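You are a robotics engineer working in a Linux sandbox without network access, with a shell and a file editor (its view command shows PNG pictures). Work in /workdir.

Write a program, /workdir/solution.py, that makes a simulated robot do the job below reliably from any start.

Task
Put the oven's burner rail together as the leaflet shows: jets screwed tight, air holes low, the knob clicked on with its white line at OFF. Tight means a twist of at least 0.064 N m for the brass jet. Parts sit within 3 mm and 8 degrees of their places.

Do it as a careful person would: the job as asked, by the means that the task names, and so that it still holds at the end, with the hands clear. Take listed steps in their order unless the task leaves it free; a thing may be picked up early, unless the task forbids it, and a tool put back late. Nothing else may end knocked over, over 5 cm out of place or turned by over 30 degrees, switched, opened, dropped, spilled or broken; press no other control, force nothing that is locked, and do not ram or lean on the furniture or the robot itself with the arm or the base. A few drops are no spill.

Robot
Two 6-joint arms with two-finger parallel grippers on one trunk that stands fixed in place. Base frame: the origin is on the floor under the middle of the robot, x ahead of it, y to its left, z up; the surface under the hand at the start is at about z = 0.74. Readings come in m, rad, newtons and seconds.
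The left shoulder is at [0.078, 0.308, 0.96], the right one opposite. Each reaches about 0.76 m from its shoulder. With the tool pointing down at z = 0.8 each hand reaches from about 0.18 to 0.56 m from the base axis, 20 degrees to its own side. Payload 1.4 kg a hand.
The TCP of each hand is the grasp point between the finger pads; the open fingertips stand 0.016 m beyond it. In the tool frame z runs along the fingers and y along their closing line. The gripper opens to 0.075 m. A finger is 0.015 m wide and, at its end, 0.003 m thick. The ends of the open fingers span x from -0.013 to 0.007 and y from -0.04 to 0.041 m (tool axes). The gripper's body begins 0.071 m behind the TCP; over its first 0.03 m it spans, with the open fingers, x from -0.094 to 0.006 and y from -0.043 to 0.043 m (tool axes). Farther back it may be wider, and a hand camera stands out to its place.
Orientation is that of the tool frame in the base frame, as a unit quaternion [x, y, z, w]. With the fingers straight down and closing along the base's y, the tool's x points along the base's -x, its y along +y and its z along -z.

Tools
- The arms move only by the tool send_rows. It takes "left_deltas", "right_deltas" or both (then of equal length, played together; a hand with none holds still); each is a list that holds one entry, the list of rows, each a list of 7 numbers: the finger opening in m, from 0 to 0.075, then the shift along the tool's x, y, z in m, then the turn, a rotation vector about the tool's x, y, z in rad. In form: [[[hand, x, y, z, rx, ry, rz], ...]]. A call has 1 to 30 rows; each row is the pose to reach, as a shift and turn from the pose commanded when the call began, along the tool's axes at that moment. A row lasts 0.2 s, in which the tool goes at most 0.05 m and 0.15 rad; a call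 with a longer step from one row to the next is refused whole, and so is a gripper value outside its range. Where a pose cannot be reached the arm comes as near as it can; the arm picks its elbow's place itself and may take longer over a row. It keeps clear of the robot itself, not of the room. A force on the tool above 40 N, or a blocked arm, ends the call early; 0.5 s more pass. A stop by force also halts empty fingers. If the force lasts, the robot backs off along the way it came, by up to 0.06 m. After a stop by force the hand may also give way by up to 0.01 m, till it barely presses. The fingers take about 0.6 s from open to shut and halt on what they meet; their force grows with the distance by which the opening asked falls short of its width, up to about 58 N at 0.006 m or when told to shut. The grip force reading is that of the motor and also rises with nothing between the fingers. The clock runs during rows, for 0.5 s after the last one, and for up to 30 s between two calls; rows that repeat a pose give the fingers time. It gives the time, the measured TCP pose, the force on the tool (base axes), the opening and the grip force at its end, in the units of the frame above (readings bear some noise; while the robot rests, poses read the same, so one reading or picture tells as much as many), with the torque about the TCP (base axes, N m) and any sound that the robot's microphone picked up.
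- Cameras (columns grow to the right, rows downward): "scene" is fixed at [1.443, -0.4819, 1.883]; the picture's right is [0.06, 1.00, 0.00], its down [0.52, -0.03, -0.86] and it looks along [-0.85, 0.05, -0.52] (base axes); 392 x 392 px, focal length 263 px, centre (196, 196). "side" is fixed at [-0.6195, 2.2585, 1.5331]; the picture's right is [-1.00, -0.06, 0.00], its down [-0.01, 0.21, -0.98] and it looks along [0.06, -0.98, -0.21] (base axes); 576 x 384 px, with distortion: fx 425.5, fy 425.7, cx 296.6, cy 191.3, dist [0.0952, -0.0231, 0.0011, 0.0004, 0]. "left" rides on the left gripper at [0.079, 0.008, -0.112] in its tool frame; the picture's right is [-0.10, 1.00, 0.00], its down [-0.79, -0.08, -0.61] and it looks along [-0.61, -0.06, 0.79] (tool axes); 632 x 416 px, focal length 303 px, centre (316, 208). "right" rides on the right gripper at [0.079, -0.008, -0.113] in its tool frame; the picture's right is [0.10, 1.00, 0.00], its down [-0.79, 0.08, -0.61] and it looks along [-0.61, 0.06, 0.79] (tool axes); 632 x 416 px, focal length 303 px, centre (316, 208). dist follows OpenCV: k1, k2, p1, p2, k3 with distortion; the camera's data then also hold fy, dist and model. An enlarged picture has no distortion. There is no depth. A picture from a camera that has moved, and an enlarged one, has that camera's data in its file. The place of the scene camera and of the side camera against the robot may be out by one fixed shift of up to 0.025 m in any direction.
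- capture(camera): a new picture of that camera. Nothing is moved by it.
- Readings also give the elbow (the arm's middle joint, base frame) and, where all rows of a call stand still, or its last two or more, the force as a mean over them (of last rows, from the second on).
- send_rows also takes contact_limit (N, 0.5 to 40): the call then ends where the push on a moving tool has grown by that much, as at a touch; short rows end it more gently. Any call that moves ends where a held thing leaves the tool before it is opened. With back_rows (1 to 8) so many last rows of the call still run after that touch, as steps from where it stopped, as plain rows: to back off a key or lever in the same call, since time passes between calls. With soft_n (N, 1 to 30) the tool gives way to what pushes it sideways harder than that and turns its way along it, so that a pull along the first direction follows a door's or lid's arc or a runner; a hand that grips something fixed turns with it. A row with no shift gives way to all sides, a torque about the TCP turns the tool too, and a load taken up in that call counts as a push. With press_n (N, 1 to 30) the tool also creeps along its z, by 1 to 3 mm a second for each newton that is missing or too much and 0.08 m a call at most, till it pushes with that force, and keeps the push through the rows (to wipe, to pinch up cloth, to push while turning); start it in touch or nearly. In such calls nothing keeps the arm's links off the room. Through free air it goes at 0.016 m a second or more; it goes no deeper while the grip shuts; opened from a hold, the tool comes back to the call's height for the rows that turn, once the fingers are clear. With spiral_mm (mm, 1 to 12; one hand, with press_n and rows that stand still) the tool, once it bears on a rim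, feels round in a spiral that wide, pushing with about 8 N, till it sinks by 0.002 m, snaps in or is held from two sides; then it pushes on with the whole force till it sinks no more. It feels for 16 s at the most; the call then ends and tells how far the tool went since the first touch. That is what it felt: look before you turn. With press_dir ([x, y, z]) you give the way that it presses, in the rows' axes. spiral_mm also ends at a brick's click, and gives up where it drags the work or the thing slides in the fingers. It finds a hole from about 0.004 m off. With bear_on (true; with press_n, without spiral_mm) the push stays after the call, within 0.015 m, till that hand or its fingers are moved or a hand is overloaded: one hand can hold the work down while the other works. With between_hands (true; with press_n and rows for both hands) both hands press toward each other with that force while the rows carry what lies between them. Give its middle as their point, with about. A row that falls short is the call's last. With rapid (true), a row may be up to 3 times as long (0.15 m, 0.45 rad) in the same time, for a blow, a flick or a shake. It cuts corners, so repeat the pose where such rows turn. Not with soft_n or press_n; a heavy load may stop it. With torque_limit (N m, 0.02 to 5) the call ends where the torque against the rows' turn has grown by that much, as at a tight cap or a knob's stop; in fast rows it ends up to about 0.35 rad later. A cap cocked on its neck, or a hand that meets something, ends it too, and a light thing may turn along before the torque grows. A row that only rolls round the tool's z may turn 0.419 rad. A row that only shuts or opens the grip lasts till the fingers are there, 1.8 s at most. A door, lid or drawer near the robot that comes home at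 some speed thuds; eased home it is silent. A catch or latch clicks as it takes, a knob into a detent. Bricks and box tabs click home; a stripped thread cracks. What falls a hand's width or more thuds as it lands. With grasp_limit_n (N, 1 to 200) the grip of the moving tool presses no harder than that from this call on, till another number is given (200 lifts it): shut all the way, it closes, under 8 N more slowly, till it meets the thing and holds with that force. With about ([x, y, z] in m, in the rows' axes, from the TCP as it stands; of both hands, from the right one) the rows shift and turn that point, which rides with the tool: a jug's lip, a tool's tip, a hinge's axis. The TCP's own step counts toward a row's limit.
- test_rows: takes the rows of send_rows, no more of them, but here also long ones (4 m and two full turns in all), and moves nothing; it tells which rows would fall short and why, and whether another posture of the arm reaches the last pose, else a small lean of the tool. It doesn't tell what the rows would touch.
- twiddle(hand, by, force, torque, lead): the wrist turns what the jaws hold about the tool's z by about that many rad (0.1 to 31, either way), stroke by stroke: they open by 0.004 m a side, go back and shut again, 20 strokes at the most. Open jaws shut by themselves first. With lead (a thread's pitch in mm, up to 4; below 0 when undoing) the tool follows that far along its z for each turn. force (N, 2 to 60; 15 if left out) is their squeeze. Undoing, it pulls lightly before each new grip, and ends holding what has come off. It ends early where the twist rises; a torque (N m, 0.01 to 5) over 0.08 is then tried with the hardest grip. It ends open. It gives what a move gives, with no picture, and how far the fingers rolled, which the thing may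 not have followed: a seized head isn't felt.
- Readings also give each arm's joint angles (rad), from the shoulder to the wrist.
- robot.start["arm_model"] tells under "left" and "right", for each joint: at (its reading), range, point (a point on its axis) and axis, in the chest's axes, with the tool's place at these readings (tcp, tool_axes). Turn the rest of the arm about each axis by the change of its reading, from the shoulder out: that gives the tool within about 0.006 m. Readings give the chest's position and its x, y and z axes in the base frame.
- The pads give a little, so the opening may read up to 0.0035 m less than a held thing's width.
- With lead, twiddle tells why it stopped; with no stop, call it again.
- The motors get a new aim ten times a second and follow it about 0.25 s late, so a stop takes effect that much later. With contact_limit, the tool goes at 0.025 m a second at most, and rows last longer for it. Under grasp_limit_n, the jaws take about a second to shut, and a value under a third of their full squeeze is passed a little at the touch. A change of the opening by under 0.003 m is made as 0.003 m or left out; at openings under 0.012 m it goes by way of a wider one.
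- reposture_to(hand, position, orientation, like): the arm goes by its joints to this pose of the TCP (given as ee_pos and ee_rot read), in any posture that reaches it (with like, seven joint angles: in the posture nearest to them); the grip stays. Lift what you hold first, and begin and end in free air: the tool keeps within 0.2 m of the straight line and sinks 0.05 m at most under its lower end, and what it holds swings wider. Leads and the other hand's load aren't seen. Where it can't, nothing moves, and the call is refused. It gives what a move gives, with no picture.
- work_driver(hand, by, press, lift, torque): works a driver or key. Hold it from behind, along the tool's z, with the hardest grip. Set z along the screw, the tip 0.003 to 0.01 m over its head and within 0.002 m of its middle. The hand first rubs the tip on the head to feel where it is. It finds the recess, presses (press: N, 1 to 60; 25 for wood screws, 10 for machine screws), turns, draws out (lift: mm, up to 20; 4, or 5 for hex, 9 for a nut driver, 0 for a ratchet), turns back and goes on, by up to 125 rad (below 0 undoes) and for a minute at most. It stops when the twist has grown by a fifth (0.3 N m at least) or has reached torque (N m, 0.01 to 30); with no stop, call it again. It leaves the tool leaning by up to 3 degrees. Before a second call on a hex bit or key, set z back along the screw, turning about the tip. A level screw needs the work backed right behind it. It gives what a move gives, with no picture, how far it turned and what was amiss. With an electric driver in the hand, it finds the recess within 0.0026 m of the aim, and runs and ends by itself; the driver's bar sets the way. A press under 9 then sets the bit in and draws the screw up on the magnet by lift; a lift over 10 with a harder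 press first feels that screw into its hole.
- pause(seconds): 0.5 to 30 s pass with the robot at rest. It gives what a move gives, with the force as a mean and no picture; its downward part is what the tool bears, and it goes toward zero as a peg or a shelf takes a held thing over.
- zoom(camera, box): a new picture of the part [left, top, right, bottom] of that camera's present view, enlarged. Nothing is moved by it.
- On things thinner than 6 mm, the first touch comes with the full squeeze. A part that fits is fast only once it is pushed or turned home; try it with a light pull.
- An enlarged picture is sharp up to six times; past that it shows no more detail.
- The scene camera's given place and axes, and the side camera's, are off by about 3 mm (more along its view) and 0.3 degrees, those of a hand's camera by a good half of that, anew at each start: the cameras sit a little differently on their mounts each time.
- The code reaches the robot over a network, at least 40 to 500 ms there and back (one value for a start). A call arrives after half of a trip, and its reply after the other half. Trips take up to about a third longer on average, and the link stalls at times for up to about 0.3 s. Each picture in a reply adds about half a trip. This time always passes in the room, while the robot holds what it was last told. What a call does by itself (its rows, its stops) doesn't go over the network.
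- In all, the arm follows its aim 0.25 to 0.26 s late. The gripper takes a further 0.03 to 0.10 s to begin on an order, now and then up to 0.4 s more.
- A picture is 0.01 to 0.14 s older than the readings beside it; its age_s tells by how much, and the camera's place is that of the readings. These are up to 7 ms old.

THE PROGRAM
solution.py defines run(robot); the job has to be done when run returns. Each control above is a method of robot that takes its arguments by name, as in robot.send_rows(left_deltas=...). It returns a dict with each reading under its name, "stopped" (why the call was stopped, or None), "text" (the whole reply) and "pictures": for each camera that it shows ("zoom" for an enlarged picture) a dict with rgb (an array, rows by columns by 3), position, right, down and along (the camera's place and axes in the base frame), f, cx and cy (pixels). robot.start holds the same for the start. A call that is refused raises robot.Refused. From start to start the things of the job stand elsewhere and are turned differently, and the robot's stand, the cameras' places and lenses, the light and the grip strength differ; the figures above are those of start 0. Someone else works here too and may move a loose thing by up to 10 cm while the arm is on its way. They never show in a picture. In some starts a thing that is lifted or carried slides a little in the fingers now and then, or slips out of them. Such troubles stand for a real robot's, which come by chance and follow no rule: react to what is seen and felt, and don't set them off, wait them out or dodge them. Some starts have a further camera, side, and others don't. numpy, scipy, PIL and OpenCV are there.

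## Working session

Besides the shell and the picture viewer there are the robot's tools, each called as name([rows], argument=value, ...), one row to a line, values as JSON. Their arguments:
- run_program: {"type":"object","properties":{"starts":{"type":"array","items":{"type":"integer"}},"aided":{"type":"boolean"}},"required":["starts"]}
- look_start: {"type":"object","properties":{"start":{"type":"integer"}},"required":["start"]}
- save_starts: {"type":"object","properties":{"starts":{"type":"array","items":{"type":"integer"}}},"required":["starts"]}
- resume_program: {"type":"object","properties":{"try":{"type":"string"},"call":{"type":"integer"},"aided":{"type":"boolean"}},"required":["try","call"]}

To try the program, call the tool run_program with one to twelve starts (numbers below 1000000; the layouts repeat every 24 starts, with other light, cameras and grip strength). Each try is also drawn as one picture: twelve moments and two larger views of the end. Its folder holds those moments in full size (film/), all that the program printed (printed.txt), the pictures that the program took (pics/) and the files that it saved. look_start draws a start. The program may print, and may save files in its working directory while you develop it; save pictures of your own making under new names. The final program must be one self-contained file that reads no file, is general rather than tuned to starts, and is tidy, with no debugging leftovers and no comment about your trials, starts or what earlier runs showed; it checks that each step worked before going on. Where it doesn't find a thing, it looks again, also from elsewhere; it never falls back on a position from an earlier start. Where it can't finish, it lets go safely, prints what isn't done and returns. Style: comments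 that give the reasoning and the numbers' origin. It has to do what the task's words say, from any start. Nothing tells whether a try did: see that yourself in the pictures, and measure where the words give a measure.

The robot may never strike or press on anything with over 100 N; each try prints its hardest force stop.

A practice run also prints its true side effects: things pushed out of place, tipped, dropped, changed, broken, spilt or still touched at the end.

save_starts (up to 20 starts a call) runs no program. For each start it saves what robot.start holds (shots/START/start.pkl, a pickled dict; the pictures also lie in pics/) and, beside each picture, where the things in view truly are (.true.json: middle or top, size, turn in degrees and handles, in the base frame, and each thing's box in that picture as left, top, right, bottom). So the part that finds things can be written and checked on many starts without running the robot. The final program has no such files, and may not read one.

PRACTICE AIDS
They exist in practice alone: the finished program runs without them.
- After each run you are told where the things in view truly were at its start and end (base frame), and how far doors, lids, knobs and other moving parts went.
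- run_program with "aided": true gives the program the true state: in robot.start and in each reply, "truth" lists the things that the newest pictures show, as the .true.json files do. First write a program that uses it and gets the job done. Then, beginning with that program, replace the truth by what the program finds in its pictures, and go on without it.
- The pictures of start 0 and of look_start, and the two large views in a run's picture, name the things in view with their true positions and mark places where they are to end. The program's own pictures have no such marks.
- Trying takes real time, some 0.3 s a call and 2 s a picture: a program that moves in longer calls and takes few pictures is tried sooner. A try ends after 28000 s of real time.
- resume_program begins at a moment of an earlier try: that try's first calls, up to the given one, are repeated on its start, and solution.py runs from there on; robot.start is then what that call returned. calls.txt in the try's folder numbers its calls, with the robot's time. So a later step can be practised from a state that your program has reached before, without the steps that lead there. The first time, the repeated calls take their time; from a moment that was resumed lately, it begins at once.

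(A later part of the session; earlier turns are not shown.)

```bash
cd /workdir && ls -la . src dev runs && cat src/a_geom.py src/b_shapes.py
```

```text
.:
total 68
drwxr-xr-x  8 agent agent  4096 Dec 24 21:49 .
drwxr-xr-x 22 root  root   4096 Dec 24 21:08 ..
drwxr-xr-x  2 agent agent  4096 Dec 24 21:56 dev
drwxr-xr-x  2 agent agent  4096 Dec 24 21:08 pics
drwxr-xr-x 15 agent agent  4096 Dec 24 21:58 runs
drwxr-xr-x 26 agent agent  4096 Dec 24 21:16 shots
-rw-r--r--  1 agent agent 33360 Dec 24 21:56 solution.py
drwxr-xr-x  2 agent agent  4096 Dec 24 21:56 src
drwxr-xr-x  3 agent agent  4096 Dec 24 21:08 start0

dev:
total 88
drwxr-xr-x 2 agent agent 4096 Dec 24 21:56 .
drwxr-xr-x 8 agent agent 4096 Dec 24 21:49 ..
-rw-r--r-- 1 agent agent  816 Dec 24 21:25 a1.py
-rw-r--r-- 1 agent agent 1566 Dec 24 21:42 a2.py
-rw-r--r-- 1 agent agent  568 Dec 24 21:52 a3.py
-rw-r--r-- 1 agent agent 1537 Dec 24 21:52 a4.py
-rw-r--r-- 1 agent agent 2037 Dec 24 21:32 ba0.py
-rw-r--r-- 1 agent agent 3199 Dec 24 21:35 ba1.py
-rw-r--r-- 1 agent agent 2349 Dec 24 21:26 base.py
-rw-r--r-- 1 agent agent 1144 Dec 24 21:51 c1.py
-rw-r--r-- 1 agent agent 1413 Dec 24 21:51 c2.py
-rw-r--r-- 1 agent agent  734 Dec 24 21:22 e1.py
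-rw-r--r-- 1 agent agent 1653 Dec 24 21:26 e2.py
-rw-r--r-- 1 agent agent 2535 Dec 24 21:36 e3.py
-rw-r--r-- 1 agent agent 2366 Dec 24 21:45 e4.py
-rw-r--r-- 1 agent agent 5318 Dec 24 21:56 e5.py
-rw-r--r-- 1 agent agent 2236 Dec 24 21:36 kin.py
-rw-r--r-- 1 agent agent  720 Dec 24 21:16 layouts.py
-rw-r--r-- 1 agent agent 3992 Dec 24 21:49 lib.py
-rw-r--r-- 1 agent agent  676 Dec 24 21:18 mont.py
-rw-r--r-- 1 agent agent  617 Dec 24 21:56 rec.py

runs:
total 60
drwxr-xr-x 15 agent agent 4096 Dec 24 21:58 .
drwxr-xr-x  8 agent agent 4096 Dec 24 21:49 ..
drwxr-xr-x  3 agent agent 4096 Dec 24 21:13 002_start1
drwxr-xr-x  4 agent agent 4096 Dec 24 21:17 004_start0
drwxr-xr-x  4 agent agent 4096 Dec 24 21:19 005_start0
drwxr-xr-x  4 agent agent 4096 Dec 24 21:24 006_start1
drwxr-xr-x  4 agent agent 4096 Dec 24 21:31 007_start11
drwxr-xr-x  4 agent agent 4096 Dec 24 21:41 008_start12
drwxr-xr-x  4 agent agent 4096 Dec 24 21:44 009_start17
drwxr-xr-x  4 agent agent 4096 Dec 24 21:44 009_start21
drwxr-xr-x  4 agent agent 4096 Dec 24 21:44 009_start5
drwxr-xr-x  4 agent agent 4096 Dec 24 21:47 010_start17
drwxr-xr-x  4 agent agent 4096 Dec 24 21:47 010_start21
drwxr-xr-x  4 agent agent 4096 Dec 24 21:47 010_start5
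drwxr-xr-x  4 agent agent 4096 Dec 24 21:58 011_start11

src:
total 40
drwxr-xr-x 2 agent agent  4096 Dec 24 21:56 .
drwxr-xr-x 8 agent agent  4096 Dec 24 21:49 ..
-rw-r--r-- 1 agent agent  5686 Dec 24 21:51 a_geom.py
-rw-r--r-- 1 agent agent  2547 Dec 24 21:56 b_shapes.py
-rw-r--r-- 1 agent agent  7430 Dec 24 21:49 c_view.py
-rw-r--r-- 1 agent agent 11762 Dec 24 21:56 d_arm.py
import cv2
import numpy as np
from scipy.spatial.transform import Rotation

MM = 0.001
DEG = np.pi / 180
EX, EY, UP = np.eye(3)


# ---------------------------------------------------------------------------- geometry

def turn(vector):
    return Rotation.from_rotvec(vector).as_matrix()


def turn_vector(R):
    return Rotation.from_matrix(R).as_rotvec()


def unit(v):
    return v / (np.linalg.norm(v, axis=-1, keepdims=True) + 1e-12)


def wrap(angle):
    return (angle + np.pi) % (2 * np.pi) - np.pi


def heading(v):
    return np.arctan2(v[1], v[0])


def level(angle):
    return np.array([np.cos(angle), np.sin(angle), 0.0])


class Pose:
    """A rigid placement. pose @ pose chains two, pose @ points maps points."""

    def __init__(self, p=(0, 0, 0), R=np.eye(3)):
        self.p, self.R = np.array(p, float), R

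    def __matmul__(self, other):
        if isinstance(other, Pose):
            return Pose(self @ other.p, self.R @ other.R)
        return np.asarray(other, float) @ self.R.T + self.p

    def inv(self):
        return Pose(-self.p @ self.R, self.R.T)

    def shifted(self, d):
        return Pose(self.p + d, self.R)

    def nudged(self, e):
        """Shifted by e[:3] and turned about its own origin by e[3:], in the outer axes."""
        return Pose(self.p + e[:3], turn(e[3:]) @ self.R)

    def swung(self, vector, about):
        Q = turn(vector)
        return Pose(about + Q @ (self.p - about), Q @ self.R)

    def minus(self, other):
        """The nudge that takes other to self."""
        return np.r_[self.p - other.p, turn_vector(self.R @ other.R.T)]


def stations(length, step):
    n = max(2, int(length / step))
    return (np.arange(n)[:, None] + 0.5) / n


def line(a, b, step):
    a, b = np.asarray(a, float), np.asarray(b, float)
    points = a + stations(np.linalg.norm(b - a), step) * (b - a)
    return points, np.broadcast_to(unit(b - a), points.shape)


class Block:
    """A box with rounded edges, sizes in mm."""

    def __init__(self, xs, ys, zs, rounding=0.0, drawn="all"):
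        lo, hi = np.array([xs, ys, zs], float).T * MM
        self.mid, self.half, self.r, self.drawn = (lo + hi) / 2, (hi - lo) / 2, rounding * MM, drawn

    def gap(self, X):
        d = np.abs(X - self.mid) - self.half + self.r
        return np.linalg.norm(np.maximum(d, 0), axis=-1) + np.minimum(d.max(-1), 0) - self.r

    def edges(self, eye, step):
        """Only edges against the background: a rounded crease has no sharp line."""
        core = self.half - self.r
        for a, b, c in {"all": ((0, 1, 2), (1, 0, 2), (2, 0, 1)), "top": ((0, 1, 2), (1, 0, 2)), "none": ()}[self.drawn]:
            for sb, sc in ((1, 1), (-1, 1), (1, -1), (-1, -1))[:4 if self.drawn == "all" else 2]:
                p, run = self.mid.copy(), np.eye(3)[a] * core[a]
                p[[b, c]] += sb * core[b], sc * core[c]
                vb, vc = sb * (eye - p)[b], sc * (eye - p)[c]
                if (vb > 0) != (vc > 0) and core[a] > MM:
                    p[[b, c]] += self.r * unit(np.array([sb * abs(vc), sc * abs(vb)]))
                    yield line(p - run, p + run, step)


class Cone:
    """An upright cylinder or cone from (radius, height) to (radius, height), in mm."""

    def __init__(self, foot, top, at=(0, 0)):
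        (self.r0, self.z0), (self.r1, self.z1) = np.array([foot, top], float) * MM
        self.at = np.r_[at, 0] * MM
        self.slope = (self.r1 - self.r0) / (self.z1 - self.z0)

    def gap(self, X):
        X = X - self.at
        z = X[..., 2]
        side = np.hypot(X[..., 0], X[..., 1]) - np.interp(z, (self.z0, self.z1), (self.r0, self.r1))
        side, ends = side / np.hypot(1, self.slope), np.maximum(self.z0 - z, z - self.z1)
        return np.where((side > 0) & (ends > 0), np.hypot(side, ends), np.maximum(side, ends))

    def edges(self, eye, step):
        e = eye - self.at
        cos = (self.r0 + self.slope * (e[2] - self.z0)) / (np.hypot(e[0], e[1]) + 1e-9)
        for sign in (1, -1) if abs(cos) < 0.95 else ():
            out = level(heading(e) + sign * np.arccos(cos))
            yield line(self.at + out * self.r0 + UP * self.z0, self.at + out * self.r1 + UP * self.z1, step)


class Ring:
    """A level circle that shows as an edge (radius and height in mm)."""

    def __init__(self, r, z, at=(0, 0)):
        self.r, self.mid = r * MM, np.r_[at, z] * MM

    def edges(self, eye, step):
        a = 2 * np.pi * stations(2 * np.pi * self.r, min(step, self.r / 2))
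        yield self.mid + self.r * (np.cos(a) * EX + np.sin(a) * EY), np.cos(a) * EY - np.sin(a) * EX


class Patch:
    """A printed level rectangle, in mm."""

    def __init__(self, xs, ys, z):
        self.corners = np.array([(xs[i], ys[j], z) for i, j in ((0, 0), (1, 0), (1, 1), (0, 1))]) * MM

    def edges(self, eye, step):
        for k in range(4):
            yield line(self.corners[k - 1], self.corners[k], step)


class Shape:
    """A thing as a set of such pieces, within a given radius of its z axis and a height."""

    def __init__(self, name, radius, height, pieces):
        self.name, self.radius, self.height, self.pieces = name, radius * MM, height * MM, pieces
        self.solids = [piece for piece in pieces if hasattr(piece, "gap")]
        self.mid = UP * self.height / 2
        self.size = np.hypot(self.radius, self.height / 2)

    def gap(self, X):
        """Distance of points from the surface, negative inside."""
        return np.min([solid.gap(X) for solid in self.solids], axis=0)

    def edges(self, eye, step):
        found = [edge for piece in self.pieces for edge in piece.edges(eye, step)]
        return tuple(np.concatenate(column) for column in zip(*found))


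TABLE = 0.74
CAMERA = np.array([79, 0, -112]) * MM


def finger_gap(X, opening):
    """Distance of points (tool frame) from the fingers and the gripper's body, roughly."""
    x, y, z = X[..., 0], np.abs(X[..., 1]) - opening / 2, X[..., 2]
    back = 16 * MM - z
    finger = np.max([x - 7 * MM, (-x - 4.5 * MM - 0.92 * back) / 1.36, -x - 94 * MM, -y, y - 3 * MM - 0.3 * back, -back], axis=0)
    body = np.max([x - 9 * MM, -x - 94 * MM, np.abs(X[..., 1]) - 60 * MM, z + 58 * MM], axis=0)
    return np.minimum(finger, body)


def behind_hand(X, eye, opening):
    """Which points (tool frame) the hand hides from its own camera."""
    length = np.linalg.norm(X - eye, axis=-1, keepdims=True)
    steps = np.linspace(0.07, 0.16, 31)[:, None, None]
    return (finger_gap(eye + np.minimum(steps, length - MM) * (X - eye) / length, opening) < 0.4 * MM).any(0)


STUDS = [np.array([x, 30, 38]) * MM for x in (-85, 0, 85)]   # their feet, on the bar
STUD_LENGTH = 9 * MM
SHAFT = np.array([42.6, -36, 29.5]) * MM                     # its foot, on the valve block
SHAFT_LENGTH = 12.3 * MM

RAIL = Shape("burner rail", 150, 47, [
    Block((-135, 135), (-65, 65), (0, 9.7), 1.5, "top"),                 # base plate
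    Block((-120.2, 120.2), (12.7, 47.1), (10.3, 38.5), 4.3),             # yellow bar
    Block((14, 71), (-64.6, -7.6), (10, 28.9), 0, "none"),               # valve block ...
    Patch((13.7, 71.3), (-64.9, -7.3), 29.2),                            # ... and its white top
    Patch((-110, -10), (-53.1, -17.1), 10.4),                            # label
    Cone((2.9, 29), (2.9, 40), (42.6, -36)), Ring(1.9, 41.8, (42.6, -36)),
    *(piece for x in (-85, 0, 85) for piece in
      (Cone((3.9, 38), (3.9, 46), (x, 30)), Ring(2.9, 47, (x, 30)), Ring(3.9, 38.3, (x, 30))))])
JET = Shape("brass jet", 9, 22, [
    Cone((8.9, 0), (8.95, 16)), Cone((8.95, 16), (3.9, 22)), Ring(8.9, 0), Ring(8.95, 16), Ring(3.9, 22)])
LONG_TUBE, SHORT_TUBE = (Shape(name + " mixer tube", 12.4, h, [
    Cone((12.35, 0), (12.35, h)), Ring(12.35, 0), Ring(12.35, h), Ring(9.4, h)])
    for name, h in (("long", 75), ("short", 50)))
LARGE_HEAD, SMALL_HEAD = (Shape(name + " burner head", r, 26, [
    Cone((18, 0), (18, 12)), Cone((r, 12), (r, 22)), Cone((r, 22), (r / 2, 26)), Ring(18, 0), Ring(r, 12), Ring(r, 22)])
    for name, r in (("large", 28), ("small", 21)))
KNOB = Shape("gas knob", 17, 26, [
    Cone((16.9, 0), (16.9, 8)), Ring(16.9, 0), Ring(16.9, 8), Block((-6, 6), (-16, 16), (8, 26), 2, "top"),
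    Patch((-1.35, 1.35), (2, 14.8), 26.1)])
```

```bash
cd /workdir && cat src/c_view.py src/d_arm.py
```

```text
# ---------------------------------------------------------------------------- seeing

RAY = np.geomspace(0.7, 110, 30)[:, None, None] * MM   # where a line of sight is tested


class View:
    """A picture with the true place of its camera, as well as that is known."""

    def __init__(self, picture, eye, hand, opening):
        self.rgb, self.eye, self.hand, self.opening = picture["rgb"], eye, hand, opening
        self.f, self.centre = picture["f"], np.array([picture["cx"], picture["cy"]]) - 0.5
        self.extent = np.array(self.rgb.shape[1::-1])
        # In logarithms a step of colour is as high in shadow as in light; the 20 grey
        # levels keep the grain of black areas from counting.
        self.log = np.log(self.rgb.astype(np.float32) + 20)
        self.blurs = {}

    def blurred(self, sigma):
        if sigma not in self.blurs:
            self.blurs[sigma] = cv2.GaussianBlur(self.log, (0, 0), sigma)
        return self.blurs[sigma]

    def pixels(self, X):
        d = self.eye.inv() @ X
        return self.centre + self.f * d[..., :2] / np.maximum(d[..., 2:], MM)

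    def pixel_size(self, point):
        return max((point - self.eye.p) @ self.eye.R[:, 2], 0.03) / self.f

    def on_plane(self, u, z):
        u = np.asarray(u, float)
        rays = np.concatenate([(u - self.centre) / self.f, np.ones(u.shape[:-1] + (1,))], -1) @ self.eye.R.T
        return self.eye.p + rays * (z - self.eye.p[2]) / np.minimum(rays[..., 2:], -1e-3)

    def open_to(self, X, others=()):
        """Which points are in the picture and hidden neither by the fingers nor by others."""
        u = self.pixels(X)
        seen = ((u > 4) & (u < self.extent - 5)).all(-1) & ~behind_hand(self.hand.inv() @ X, self.hand.inv() @ self.eye.p, self.opening)
        sight = X + RAY * unit(self.eye.p - X)
        for shape, pose in others:
            seen &= (shape.gap(pose.inv() @ sight) > -0.1 * MM).all(0)
        return seen

    def outline(self, shape, pose, others=(), spacing=7):
        """Visible edge points in the shape's frame, their pixels and their normals in the picture."""
        step = spacing * self.pixel_size(pose @ shape.mid)
        points, tangents = shape.edges(pose.inv() @ self.eye.p, step)
        X = pose @ points
        u = self.pixels(X)
        run = self.pixels(pose @ (points + tangents * step / spacing)) - u
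        keep = self.open_to(X, [(shape, pose), *others]) & (np.linalg.norm(run, axis=1) > 0.2)
        return points[keep], u[keep], unit(run[keep])[:, ::-1] * (1, -1)

    def find_edges(self, u, normals, reach):
        """Offset along each normal to the best edge within reach pixels, and that edge's height."""
        s = np.arange(-reach - 2, reach + 2.1, 0.5)
        image, profile = self.blurred(0.9 if reach < 7 else 1.6), 0
        for aside in (-2, 0, 2):
            at = ((u + aside * normals[:, ::-1] * (1, -1))[:, None] + s[:, None] * normals[:, None]).astype(np.float32)
            profile = profile + cv2.remap(image, at[..., 0], at[..., 1], cv2.INTER_LINEAR, borderMode=cv2.BORDER_REPLICATE) / 3
        rise, s = np.linalg.norm(profile[:, 4:] - profile[:, :-4], axis=2), s[2:-2]
        a, b, c = rise[:, :-2], rise[:, 1:-1], rise[:, 2:]
        merit = np.sqrt(b) * ((b >= a) & (b > c)) * np.exp(-0.5 * (s[1:-1] / (0.8 * reach)) ** 2)
        k = np.arange(len(u)), merit.argmax(1)
        offset = s[1:-1][k[1]] + 0.25 * (a - c)[k] / np.minimum((a - 2 * b + c)[k], -1e-9)
        return offset, b[k] * (merit[k] > 0)

    def edge_field(self, scale):
        """Direction of the edges at 1/scale of the size, as a complex number of the doubled
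        angle (so that light-dark and dark-light count alike), of length near 1 on a clear edge."""
        small = cv2.resize(self.log, None, fx=1 / scale, fy=1 / scale, interpolation=cv2.INTER_AREA)
        small = cv2.GaussianBlur(small, (0, 0), 0.9)
        g = (cv2.Sobel(small, -1, 1, 0) + 1j * cv2.Sobel(small, -1, 0, 1)) / 8
        return ((g * g).sum(2) / ((np.abs(g) ** 2).sum(2) + 0.05 ** 2)).astype(np.complex64)


def search(view, shape, guesses, radius, grain, others=()):
    """Slide the outline of each guess over the picture, up to radius (m) from where it is
    expected, in steps of grain (m). Gives the guesses moved to their best match, best first."""
    mid = guesses[0] @ shape.mid
    scale = max(1.0, grain / view.pixel_size(mid))
    n = int(radius / view.pixel_size(mid) / scale) + 1
    field = np.pad(view.edge_field(scale), n + 2)
    ranked = []
    for guess in guesses:
        _, u, normals = view.outline(shape, guess, others, spacing=2.5 * scale)
        total = np.zeros((2 * n + 1, 2 * n + 1), np.complex64)
        for (col, row), normal in zip(np.round((u + 0.5) / scale - 0.5).astype(int) + 2, normals):
            total += field[row:row + 2 * n + 1, col:col + 2 * n + 1] * np.complex64(complex(*normal) ** -2)
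        row, col = np.unravel_index(total.real.argmax(), total.shape)
        mid = guess @ shape.mid
        there = view.on_plane(view.pixels(mid) + scale * np.array([col - n, row - n]), mid[2])
        ranked.append((total.real.max() / (len(u) + 8), guess.shifted(there - mid)))
    return [pose for _, pose in sorted(ranked, key=lambda entry: -entry[0])]


class Fit:
    """A measured pose, its covariance, and the share of the outline that lies on edges."""

    def __init__(self, pose, cov=None, match=0.0, count=0):
        self.pose, self.cov, self.match, self.count = pose, cov, match, count


def fit(views, shape, guess, spread, reach, others=()):
    """Draw the outline of a shape onto the edges in the views, starting within reach (m) of
    them. spread is the covariance of the guess; it holds what the pictures can't tell."""
    pose, prior = guess, np.linalg.inv(spread)
    for shrink in (1, 0.7, 0.5, 0.35, 0.2, 0.1, 0.1):
        rows = []
        for view in views:
            points, u, normals = view.outline(shape, pose, others)
            if len(points):
                size = view.pixel_size(pose @ shape.mid)
                within = int(np.clip(reach * shrink / size, 3, 40))
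                offset, height = view.find_edges(u, normals, within)
                slopes = [((view.pixels(pose.nudged(e) @ points) - u) * normals).sum(1) / 1e-5 for e in 1e-5 * np.eye(6)]
                # Neighbouring points share their errors (0.4 px of grain, 0.12 mm of shape),
                # so each is given three times that.
                error = np.full(len(u), np.hypot(0.4, 0.12 * MM / size))
                rows.append(np.column_stack([*slopes, offset, height, error, np.maximum(within / 4, error)]))
        if sum(map(len, rows)) < 12:
            return Fit(guess)
        rows = np.concatenate(rows)
        A, (offset, height, error, slack) = rows[:, :6], rows[:, 6:].T
        clear = height ** 2 / (height ** 2 + 0.06 ** 2)
        step = np.zeros(6)
        for _ in range(5):
            weight = clear / (1 + ((offset - A @ step) / (1.5 * slack)) ** 2) ** 2 / (3 * error) ** 2
            cov = np.linalg.inv(A.T * weight @ A + prior)
            step = cov @ (A.T * weight @ offset - prior @ pose.minus(guess))
        pose = pose.nudged(step)
    match = np.mean(clear * np.exp(-0.5 * ((offset - A @ step) / (1.5 * error)) ** 2))
    return Fit(pose, cov, match, len(rows))


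def spread_of(shift_mm, turn_deg):
    return np.diag(np.r_[np.ones(3) * shift_mm * MM, np.ones(3) * turn_deg * DEG] ** 2)


# ---------------------------------------------------------------------------- the arms

JOINTS = [0, 1, 3, 4, 5, 6]      # entry 2 of the seven readings never moves
# How far each joint trails its aim before it overcomes its friction (measured, rad).
PLAY = np.array([6, 25, 20, 17, 12, 12]) * 1e-3


def pointing(azimuth, tilt):
    """Hand orientation: fingers tilted from straight down toward the azimuth, with the
    camera on the opposite side and the closing line level."""
    return turn(UP * azimuth) @ turn(-EY * tilt) @ np.diag([-1.0, 1.0, -1.0])


class Kinematics:
    """The arm of arm_model: a yaw joint, three parallel pitch joints, a side swing, a roll."""

    def __init__(self, start, side):
        model, chest = start["arm_model"][side], np.array(start["chest position"])
        self.at, self.limits = np.array(model["at"])[JOINTS], np.array(model["range"])[JOINTS]
        self.points, self.axes = np.array(model["point"])[JOINTS] + chest, unit(np.array(model["axis"])[JOINTS])
        self.tool = Pose(model["tcp"] + chest, Rotation.from_matrix(np.array(model["tool_axes"]).T).as_matrix())
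        self.base, pitch, swing, roll = self.points[0], self.axes[1], self.axes[4], self.axes[5]
        self.out = np.cross(pitch, UP)
        wrist = self.points[5] + roll * ((self.points[4] - self.points[5]) @ roll)
        self.wrist = self.tool.inv() @ wrist
        # The pitch joints work in one plane; there, points are written as up + i * outward.
        flat = [(x - self.base) @ (UP + 1j * self.out) for x in (*self.points[1:4], wrist)]
        self.shoulder, self.links = flat[0], np.diff(flat)
        self.frame = np.array([pitch, swing, np.cross(pitch, swing)]).T
        self.roll_sign = np.sign(self.frame[:, 2] @ roll)
        self.swing_zero = np.arcsin(self.roll_sign * roll @ pitch)
        self.to_frame = self.tool.R.T @ turn(swing * self.swing_zero) @ self.frame

    def forward(self, q):
        """The tool's pose and its Jacobian."""
        chain, axes, points = Pose(), [], []
        for axis, point, R in zip(self.axes, self.points, turn(self.axes * (q - self.at)[:, None])):
            axes.append(chain.R @ axis)
            points.append(chain @ point)
            chain = chain @ Pose(point - R @ point, R)
        pose = chain @ self.tool
        return pose, np.vstack([np.cross(axes, pose.p - points).T, np.transpose(axes)])

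    def inverse(self, pose):
        """Joint angles for a pose, elbow up; None if it is too far."""
        w = pose @ self.wrist - self.base
        yaw = wrap(heading(w) - heading(self.out))
        M = self.frame.T @ turn(-yaw * UP) @ pose.R @ self.to_frame
        pitch, swing, roll = np.arctan2(-M[1, 2], M[2, 2]), np.arcsin(np.clip(M[0, 2], -1, 1)), np.arctan2(-M[0, 1], M[0, 0])
        a, b, c = self.links
        target = w[2] + 1j * np.hypot(w[0], w[1]) - c * np.exp(1j * pitch) - self.shoulder
        cos = (abs(target) ** 2 - abs(a) ** 2 - abs(b) ** 2) / (2 * abs(a) * abs(b))
        if abs(cos) > 1:
            return None
        elbow = np.arccos(cos) - np.angle(b / a)
        shoulder = np.angle(target / (a + b * np.exp(1j * elbow)))
        q = self.at + (yaw * self.axes[0, 2], shoulder, elbow, pitch - shoulder - elbow, swing - self.swing_zero, roll * self.roll_sign)
        q[5] = wrap(q[5])
        return q

    def leeway(self, q):
        """Angle to the nearest joint limit. The controller falls short with the elbow under
        0.4 rad from straight, and folded past 2.5 rad the hand nears the robot's body."""
        if q is None:
            return -1.0
        return min((q - self.limits[:, 0]).min(), (self.limits[:, 1] - q).min(), (q[2] - 0.4) / 2, 2.6 - q[2])


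class Calibration:
    """Kalman filter for how far each hand truly is from its readings, and for where the rail
    lies. The rail lies level on the table, so each sight of it tells about both."""

    # Per arm: joint offsets, their change per rad, the pitch joints' sag, a shift of the tool.
    PRIOR = np.r_[np.array([0.7, 1.5, 1.5, 2, 1.5, 3.5]) * DEG, np.full(6, 0.7 * DEG), np.full(3, 1 * DEG), np.full(3, 2 * MM)]
    REST = spread_of(1.5, 0.5)   # what this model leaves unexplained
    SLOT = {"left": slice(3, 21), "right": slice(21, 39)}

    def __init__(self):
        self.state = np.zeros(39)
        self.cov = np.diag(np.r_[0, 0, 0, self.PRIOR, self.PRIOR] ** 2)
        self.rail = None

    def basis(self, arm, q):
        pose, J = arm.kin.forward(q)
        bend = np.cumsum(q[1:4])
        sag = np.r_[np.sin(bend[0]) - 0.5, np.sin(bend[1]) - 0.9, np.tanh(3 * (2.7 - bend[2]))]
        return np.hstack([J, J * (q - (0.3, 0.5, 1.5, 0.8, 1.6, 0)), J[:, 1:4] * sag, np.vstack([pose.R, np.zeros((3, 3))])])

    def error(self, arm, q):
        return self.basis(arm, q) @ self.state[self.SLOT[arm.side]]

    def release_rail(self, pose):
        """The rail has moved to about this pose."""
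        self.rail = Pose((*pose.p[:2], TABLE), turn(UP * heading(pose.R[:, 0])))
        self.cov[:3], self.cov[:, :3] = 0, 0
        self.cov[:3, :3] = np.diag([0.05, 0.05, 0.3]) ** 2

    def observe(self, arm, seen):
        """Take in a Fit of the rail from the arm's present pose."""
        if self.rail is None:
            self.release_rail(seen.pose)
        lever = np.eye(6)
        lever[:3, 3:] = np.cross(seen.pose.p - arm.pose.p, np.eye(3))
        H = np.zeros((6, len(self.state)))
        H[:, self.SLOT[arm.side]] = lever @ self.basis(arm, arm.q)
        H[(0, 1, 5), (0, 1, 2)] = -1
        noise = seen.cov + lever @ self.REST @ lever.T
        miss = self.rail.minus(seen.pose)
        if miss @ np.linalg.solve(H @ self.cov @ H.T + noise, miss) > 30:
            self.release_rail(seen.pose)
            miss = self.rail.minus(seen.pose)
        gain = self.cov @ H.T @ np.linalg.inv(H @ self.cov @ H.T + noise)
        self.state += gain @ miss
        self.cov -= gain @ H @ self.cov
        self.rail = self.rail.nudged(np.r_[self.state[:2], 0, 0, 0, self.state[2]])
        self.state[:3] = 0


class Arm:
    """One arm, moved in true poses; `read` and `aim` are in the motors' own terms."""

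    def __init__(self, robot, side, calibration):
        self.robot, self.side, self.calibration = robot, side, calibration
        self.kin = Kinematics(robot.start, side)
        self.take(robot.start)
        self.aim, self.grip = self.read, 0.075
        picture = robot.start["pictures"][side]
        self.mount = self.read.inv() @ camera_pose(picture)
        self.lens = {key: picture[key] for key in ("f", "cx", "cy")} | {"rgb": picture["rgb"]}

    def take(self, reply):
        self.reply = reply
        self.read = Pose(reply[self.side + "_ee_pos"], Rotation.from_quat(reply[self.side + "_ee_rot"]).as_matrix())
        self.q = np.array(reply[self.side + "_joint angles"])[JOINTS]
        self.opening = reply[self.side + "_opening"]
        self.force = np.array(reply[self.side + "_contact_force"])

    @property
    def pose(self):
        return self.read.nudged(self.calibration.error(self, self.q))

    def joints_for(self, pose):
        """Readings at which the hand truly has this pose; None if out of reach."""
        q = self.kin.inverse(pose)
        for _ in range(2):
            if q is not None:
                q = self.kin.inverse(pose.nudged(-self.calibration.error(self, q)))
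        return q

    def send(self, aims, **options):
        """Play rows that go through these aims. True if they ran to their end."""
        for first in range(0, len(aims), 30):
            steps = [self.aim.inv() @ aim for aim in aims[first:first + 30]]
            rows = [[self.grip, *step.p.tolist(), *turn_vector(step.R).tolist()] for step in steps]
            reply = self.robot.send_rows(**{self.side + "_deltas": [rows]}, **options)
            self.take(reply)
            if reply["stopped"] or "out of reach" in reply["text"]:
                self.aim = self.read   # the robot has dropped the rest and holds about here
                return False
            self.aim = self.aim @ steps[-1]
        return True

    def aims_for(self, qs, step=0.04):
        """Aims for a row of joint vectors, with more put in where a row would be too long."""
        # The model is tied to the readings here, so that its small errors drop out.
        here = self.kin.inverse(self.aim)
        aims, last, last_q = [], self.aim, self.q if here is None else here
        for q in qs:
            far = self.kin.forward(q)[0].minus(last)
            n = int(max(np.linalg.norm(far[:3]) / step, np.linalg.norm(far[3:]) / 0.125)) + 1
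            aims += [self.kin.forward(last_q + (q - last_q) * k / n)[0] for k in range(1, n + 1)]
            last, last_q = aims[-1], q
        return aims

    def follow(self, qs, step=0.04, **options):
        """Go through joint vectors, each joint's aim leading by what its friction holds it back."""
        moves = np.diff([self.kin.inverse(self.read), *qs], axis=0)
        led = [q + 0.8 * PLAY * np.clip(move / 0.004, -1, 1) for q, move in zip(qs, moves)]
        aims = self.aims_for(led, step)
        return self.send(aims + aims[-1:], **options)

    def straight(self, goal, step=0.02):
        """Joint vectors along the straight way from here to a true pose."""
        start = self.pose
        way = goal.minus(start)
        n = int(max(np.linalg.norm(way[:3]) / step, np.linalg.norm(way[3:]) / 0.12)) + 1
        return [self.joints_for(start.nudged(way * k / n)) for k in range(1, n + 1)]

    def shake(self, qs, fade=True, **options):
        """Go through joint vectors while all aims swing to and fro by a little more than the
        friction. The joints hardly move with it, but it centres them on the mean aim: they
        end about 0.5 mm from it rather than 8 mm, and they give way to a light push."""
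        sizes = [1.3] * len(qs) + [1.3, 1.15, 1.0, 0.85, 0.7] * fade
        qs = list(qs) + [qs[-1]] * 5 * fade
        swing = PLAY * (1.3, 1.15, -1.15, 1.2, 1.2, 1.2)
        swung = [q + swing * size * (-1) ** k for k, (q, size) in enumerate(zip(qs, sizes)) for _ in range(2)]
        return self.send(self.aims_for(swung + qs[-1:]), **options)

    def settle(self, goal, step=0.02):
        """Come to rest at a true pose in free air."""
        done = self.shake(self.straight(goal, step))
        self.aim = self.read   # what is left is the arm's sag, which the next move then allows for
        return done

    def set_grip(self, opening, force=None):
        self.grip = float(opening)
        return self.send([self.aim], **({"grasp_limit_n": force} if force else {}))

    def view_from(self, pose):
        """What a picture from this true pose would cover; it has no pixels of its own."""
        return View(self.lens, pose @ self.mount, pose, self.opening)

    def look(self, point=None, radius=None):
        """A picture: whole, or enlarged to show radius (m) about a point."""
        if point is None:
            picture = self.robot.capture(camera=self.side)["pictures"][self.side]
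        else:
            whole = self.view_from(self.pose)
            # Past six times an enlargement shows no more detail.
            half = whole.extent / 2 * np.clip(radius / whole.pixel_size(point) / (whole.extent[1] / 2), 1 / 6, 1)
            mid = np.clip(whole.pixels(point), half, whole.extent - half)
            box = np.round(np.r_[mid - half, mid + half]).astype(int).tolist()
            picture = self.robot.zoom(camera=self.side, box=box)["pictures"]["zoom"]
        return View(picture, self.pose @ self.mount, self.pose, self.opening)


def camera_pose(picture):
    axes = np.array([picture["right"], picture["down"], picture["along"]]).T
    return Pose(picture["position"], Rotation.from_matrix(axes).as_matrix())
```

```bash
cd /workdir && cat dev/rec.py dev/e5.py dev/lib.py dev/mont.py dev/layouts.py
```

```text
import pickle as _pk
LOG=[]
class Rec:
    def __init__(s,robot,start=None):
        s._r=robot; s.start=start or robot.start; s.Refused=robot.Refused; LOG.append(('start',{},s.start))
    def __getattr__(s,n):
        f=getattr(s._r,n)
        def g(**kw):
            r=f(**kw); LOG.append((n,kw,r)); return r
        return g
def note(*a): LOG.append(('note',a,None))
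def ncalls(): return sum(1 for l in LOG if l[0] not in('note','start'))
def dump(): _pk.dump(LOG,open('log.pkl','wb'))
np.set_printoptions(linewidth=200,suppress=True,precision=1)
def show(e): return '%s mm %s deg'%(e[:3]*1e3,np.degrees(e[3:]))
def lying(c,a): return Pose(np.r_[c[:2],TABLE+9*MM]-level(a)*.011,turn(UP*a)@turn(EY*np.pi/2))
def goto(A,pose):
    q=A.joints_for(pose); assert A.kin.leeway(q)>0.02,(pose.p,q); A.follow([q])
def see_rail(A,cal,guess,views=None,others=(),radius=.03):
    views=views or [A.look()]
    p=search(views[0],RAIL,[guess.nudged(np.r_[0,0,0,0,0,a*DEG]) for a in((-6,-3,0,3,6) if radius>.02 else (0,))],radius,2*MM,others)[0]
    p=fit(views[:1],RAIL,p,spread_of(15,3),6*MM if radius>.02 else 3*MM,others).pose
    F=fit(views,RAIL,p,spread_of(15,3),1.5*MM,others)
    print('rail match %.2f n %d off'%(F.match,F.count),show(F.pose.minus(guess)),'sd',np.sqrt(np.diag(F.cov))[:3]*1e3)
    return F
def see(A,shape,G,radius=.015,spread=spread_of(np.array([10,10,3]),1.5),others=()):
    v=A.look(G[0]@shape.mid,shape.size+radius)
    Fs=[fit([v],shape,p,spread,2*MM,others) for p in search(v,shape,G,radius,.6*MM,others)[:3]]
    F=max(Fs,key=lambda F:F.match); print(shape.name,'match %.2f'%F.match,F.pose@shape.mid*1e3,'axis',F.pose.R[:,2].round(2).tolist()); return F
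def prelude(robot):
    cal=Calibration(); L=Arm(robot,'left',cal); Rr=Arm(robot,'right',cal)
    goto(Rr,Pose([.27,-.35,.96],pointing(0,0)))
    g=Pose([.429,.154,TABLE],turn(UP*-88*DEG))
    for p,az,t in(([.40,.2,.95],0,.15),([.36,.26,.92],-.7,.5),([.44,.16,.90],-.3,0)):
        goto(L,Pose(p,pointing(az,t))); cal.observe(L,see_rail(L,cal,g)); g=cal.rail
    return cal,L,Rr
def run(robot):
    robot=Rec(robot)
    try: main(robot)
    finally: dump()
def main(robot):
    cal,L,Rr=prelude(robot)
    # jet at (0.285,0.301) yaw 137 ; (0.292,0.411) yaw 71 ; (0.278,0.146) yaw -69
    c=np.array([.285,.301,.749])
    goto(L,Pose(c+[0.02,0,.12],pointing(0,.1)))
    F=see(L,JET,[lying(c,a) for a in np.arange(0,360,10)*DEG],.02)
    a=heading(F.pose.R[:,2]); c=F.pose@JET.mid; jet=lying(c,a); print('heading',a/DEG)
    tip=np.array([1.2,0,16])*MM
    best=None
    for t1,t2,az in((40,-35,a+np.pi),(-30,45,a),(-35,42,a)):
        R=pointing(az,t1*DEG); hand=Pose(jet@[3*MM,0,7*MM]-R@tip,R)
        print(t1,L.kin.leeway(L.joints_for(hand)),L.kin.leeway(L.joints_for(hand.shifted(UP*.06))))
        if best is None and min(L.kin.leeway(L.joints_for(hand.shifted(UP*h))) for h in(0,.06))>.05: best=t1,t2,az,R
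    t1,t2,az,R=best
    L.grip=.04
    goto(L,Pose(c+[0,0,.12],pointing(az,t1*DEG*.5)))
    hand=Pose(jet@[3*MM,0,7*MM]-R@tip,R)
    goto(L,hand.shifted(UP*.05)); L.settle(hand.shifted(UP*.035)); print(show(L.pose.minus(hand.shifted(UP*.035))))
    F=see(L,JET,[jet],.01); jet=F.pose; a2=heading(jet.R[:,2]); R=turn(UP*wrap(a2-a))@R
    hand=Pose(jet@[0,0,7*MM]-UP*3*MM-R@tip,R)
    L.settle(hand,.012); print(show(L.pose.minus(hand)))
    L.set_grip(0,20); print('opening',L.opening)
    held=L.pose.inv()@jet
    L.follow(L.straight(hand.shifted(UP*.05))); print('opening',L.opening)
    F=see(L,JET,[L.pose@held],.005,spread_of(2,3)); print('in hand',show((L.pose.inv()@F.pose).minus(held))); held=L.pose.inv()@F.pose
    spot=np.array([.27,.28,TABLE])
    for az2 in sorted(np.arange(-120,121,15)*DEG,key=lambda x:abs(wrap(x-az))):
        R=pointing(az2,t2*DEG); j=Pose((0,0,0),R)@held; lean=np.arccos(j.R[2,2]); hand=Pose(spot+UP*9*MM*np.sin(lean)-j.p,R)
        if min(L.kin.leeway(L.joints_for(hand.shifted(UP*h))) for h in(0,.05))>.05: break
    print('place az',az2/DEG,'lean',lean/DEG)
    goto(L,hand.shifted(UP*.05)); L.settle(hand.shifted(UP*.02)); L.shake(L.straight(hand.shifted(-UP*2*MM),.01)); print('down',show(L.pose.minus(hand)))
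    L.look(spot,.03)
    L.set_grip(.04); L.look(spot,.03); L.follow(L.straight(hand.shifted(UP*.05)))
    R=pointing(-.3,0); hand=Pose(spot+UP*.019,R)
    goto(L,hand.shifted(UP*.06)); L.settle(hand.shifted(UP*.03))
    F=see(L,JET,[Pose(spot)],.015); jet=F.pose
    hand=Pose(jet.p+UP*.020,R); L.settle(hand,.012); print(show(L.pose.minus(hand)))
    L.set_grip(0,20); print('opening',L.opening); held=L.pose.inv()@jet
    L.follow(L.straight(hand.shifted(UP*.10)))
    stud=cal.rail@STUDS[0]; R=pointing(0.3,0)
    goto(L,Pose(stud+UP*.09,R))
    goal=Pose(stud+UP*.042,R); L.settle(goal)
    for i in range(4):
        v0=L.look(stud,.12); v1=L.look(stud+UP*.015,.025)
        Fj=fit([v1],JET,search(v1,JET,[L.pose@held],.004,.4*MM)[0],spread_of(1.5,2),1.5*MM); h2=L.pose.inv()@Fj.pose
        print('jet match %.2f'%Fj.match,'held',h2.p*1e3,h2.R[:,2].round(3).tolist(),'sd',np.sqrt(np.diag(Fj.cov))[:3]*1e3)
        Fr=see_rail(L,cal,cal.rail,[v0,v1],[(JET,Fj.pose)],.01)
        off=Fr.pose@STUDS[0]+UP*(STUD_LENGTH+(6*MM if i<2 else 3*MM))-Fj.pose.p
        print('off',off*1e3,'tilt',np.degrees(np.cross(Fj.pose.R[:,2],Fr.pose.R[:,2])))
        if i==3: break
        L.settle(L.pose.swung(np.cross(L.pose.R[:,2],-Fr.pose.R[:,2]),Fj.pose.p).shifted(off))
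    print('CALL',ncalls())
    _pk.dump((cal,L.aim,L.grip,h2,Fr.pose,off,robot.start),open('state.pkl','wb'))
    z0=L.pose
    L.shake(L.straight(L.pose.shifted(off-UP*8*MM),.003),fade=True); print('after push',show(L.pose.minus(z0)),L.force)
    L.look(stud+UP*.015,.025)
    for i in range(2):
        r=robot.twiddle(hand='left',by=6.3,force=15,torque=0.08,lead=1.25); L.take(r); print([l for l in r['text'].split('\n') if not l.startswith(('left_','right_','chest'))],show(L.pose.minus(z0)))
        L.look(stud+UP*.015,.03)
import pickle,sys,glob
for f in sorted(glob.glob('/workdir/src/[a-c]_*.py')): exec(compile(open(f).read(),f,'exec'))
np.set_printoptions(linewidth=200,suppress=True,precision=1)
def mkview(pic,last,side,err=None):
    hand=Pose(last[side+'_ee_pos'],Rotation.from_quat(last[side+'_ee_rot']).as_matrix())
    eye=Pose(pic['position'],Rotation.from_matrix(np.array([pic['right'],pic['down'],pic['along']]).T).as_matrix())
    if err is not None:
        h2=hand@err; eye=h2@hand.inv()@eye; hand=h2
    v=View(pic,eye,hand,last[side+'_opening']); v.side=side; v.q=np.array(last[side+'_joint angles'])[[0,1,3,4,5,6]]; v.pic=pic; v.last=last
    return v
def load(run):
    L=pickle.load(open(run+'/log.pkl','rb')); out=[];tag=None;last=L[0][2];T={}
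    for k,a,r in L:
        if k=='note':
            if a[0]!='cmd': tag=a
            continue
        for t in r.get('truth',[]): T[(t['name'],tuple(t['centre']))]=t
        if 'left_ee_pos' in r: last=r
        if k in('capture','zoom') and a['camera'] in('left','right'):
            out.append((tag,k,mkview(r['pictures']['zoom' if k=='zoom' else a['camera']],last,a['camera'])))
    return out,list(T.values())
def draw(view,items,txt='',crop=None):
    im=view.rgb[...,::-1].copy()
    for shape,pose in items:
        for p in view.outline(shape,pose,[(s,q) for s,q in items if q is not pose],spacing=5)[1]: cv2.circle(im,(int(p[0]*8),int(p[1]*8)),5,(0,255,0),-1,cv2.LINE_AA,3)
    if crop is not None:
        im=cv2.getRectSubPix(im,(crop[1],crop[1]),tuple(map(float,view.pixels(crop[0]))))
    im=im[::-1,::-1].copy(); cv2.putText(im,txt,(3,14),0,.5,(255,255,0),1); return im
def sheet(ims,cols,scale=1,out='/tmp/m1.png'):
    ims=[cv2.resize(i,None,fx=scale,fy=scale,interpolation=cv2.INTER_AREA) for i in ims]
    h=max(i.shape[0] for i in ims);w=max(i.shape[1] for i in ims);M=np.zeros((-(-len(ims)//cols)*h,cols*w,3),np.uint8)
    for k,i in enumerate(ims): M[k//cols*h:k//cols*h+i.shape[0],k%cols*w:k%cols*w+i.shape[1]]=i
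    cv2.imwrite(out,M)
def calib(maker,free,data,spread,rounds=6,reach=1.5*MM):
    """data: list of [views,pose]"""
    import inspect
    par={k:v.default for k,v in inspect.signature(maker).parameters.items()}; par0=dict(par)
    for it in range(rounds):
        sh=maker(**par);H=np.eye(len(free))/2**2;g=np.array([(par0[k]-par[k])/2**2 for k in free]);ms=[]
        for d in data:
            views,pose=d[:2]
            F=fit(views,sh,pose,spread,reach);pose=F.pose;ms.append(F.match)
            if len(d)==2: d[1]=pose
            A=[];b=[];w=[]
            for v in views:
                size=v.pixel_size(pose@sh.mid);step=7*size;eye=pose.inv()@v.eye.p
                P,T=sh.edges(eye,step);u=v.pixels(pose@P);run=v.pixels(pose@(P+T*size))-u;keep=v.open_to(pose@P,[(sh,pose)])&(np.linalg.norm(run,axis=1)>.2)
                n=unit(run)[:,::-1]*(1,-1)
                cols=[((v.pixels(pose.nudged(e)@P)-u)*n).sum(1)/1e-5 for e in 1e-5*np.eye(6)]
                for k in free:
                    for dd in(1e-4,-1e-4):
                        P2=maker(**{**par,k:par[k]+dd}).edges(eye,step)[0]
                        if len(P2)==len(P): break
                    cols.append(((v.pixels(pose@P2)-u)*n).sum(1)/dd)
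                if not keep.any(): continue
                W=int(max(3,reach*(1-it/rounds)/size));off,h=v.find_edges(u[keep],n[keep],W)
                A.append(np.array(cols).T[keep]);b.append(off);w.append(h**2/(h**2+.06**2)/(1+(off/max(1,W/2))**2)**2)
            if not A: continue
            A=np.concatenate(A);b=np.concatenate(b);w=np.concatenate(w)
            N=A.T*w@A;r=A.T*w@b;N[:6,:6]+=np.linalg.inv(spread)*4
            Kk=N[6:,:6]@np.linalg.inv(N[:6,:6]);H+=N[6:,6:]-Kk@N[:6,6:];g+=r[6:]-Kk@r[:6]
        dx=np.linalg.solve(H,g)
        for k,x in zip(free,dx): par[k]+=x
    print('match',np.round(np.percentile(ms,[0,25,50,100]),2).tolist(),', '.join('%s=%.2f(%.2f)'%(k,par[k],s) for k,s in zip(free,np.sqrt(np.diag(np.linalg.inv(H))))))
    return maker(**par)
import sys,cv2,numpy as np
# usage: mont.py out cols scale rot files...
out,cols,scale,rot=sys.argv[1],int(sys.argv[2]),float(sys.argv[3]),int(sys.argv[4])
ims=[]
for f in sys.argv[5:]:
    im=cv2.imread(f)
    if rot: im=im[::-1,::-1].copy()
    im=cv2.resize(im,None,fx=scale,fy=scale,interpolation=cv2.INTER_AREA if scale<1 else cv2.INTER_CUBIC)
    cv2.putText(im,f.split('/')[-1][:-4],(3,12),0,0.4,(0,255,0),1)
    ims.append(im)
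h=max(i.shape[0] for i in ims);w=max(i.shape[1] for i in ims)
rows=(len(ims)+cols-1)//cols
M=np.zeros((rows*h,cols*w,3),np.uint8)
for k,i in enumerate(ims): M[k//cols*h:k//cols*h+i.shape[0],k%cols*w:k%cols*w+i.shape[1]]=i
cv2.imwrite(out,M)
import json,glob,pickle,sys
for s in range(24):
    th={}
    for f in glob.glob(f'shots/{s}/pics/*.true.json'):
        for t in json.load(open(f))['things']:
            th[(t['name'],tuple(t.get('centre',t.get('top'))))]=t
    d=pickle.load(open(f'shots/{s}/start.pkl','rb'))
    print(s,'L',d['left_ee_pos'][:2],'R',d['right_ee_pos'][:2],list(d['pictures']))
    o=''
    for k in sorted(th):
        t=th[k]
        if any(w in k[0] for w in['burner','jet','mixer','knob','leaflet']):
            o+=' %s(%.3f,%.3f,y%d%s)'%(''.join(w[:2] for w in k[0].split()),k[1][0],k[1][1],t['yaw'],',t%d'%t['tilt'] if t['tilt'] not in (0,) and 'jet' not in k[0] or ('jet' in k[0] and t['tilt']!=90) else '')
    print('   ',o)
```

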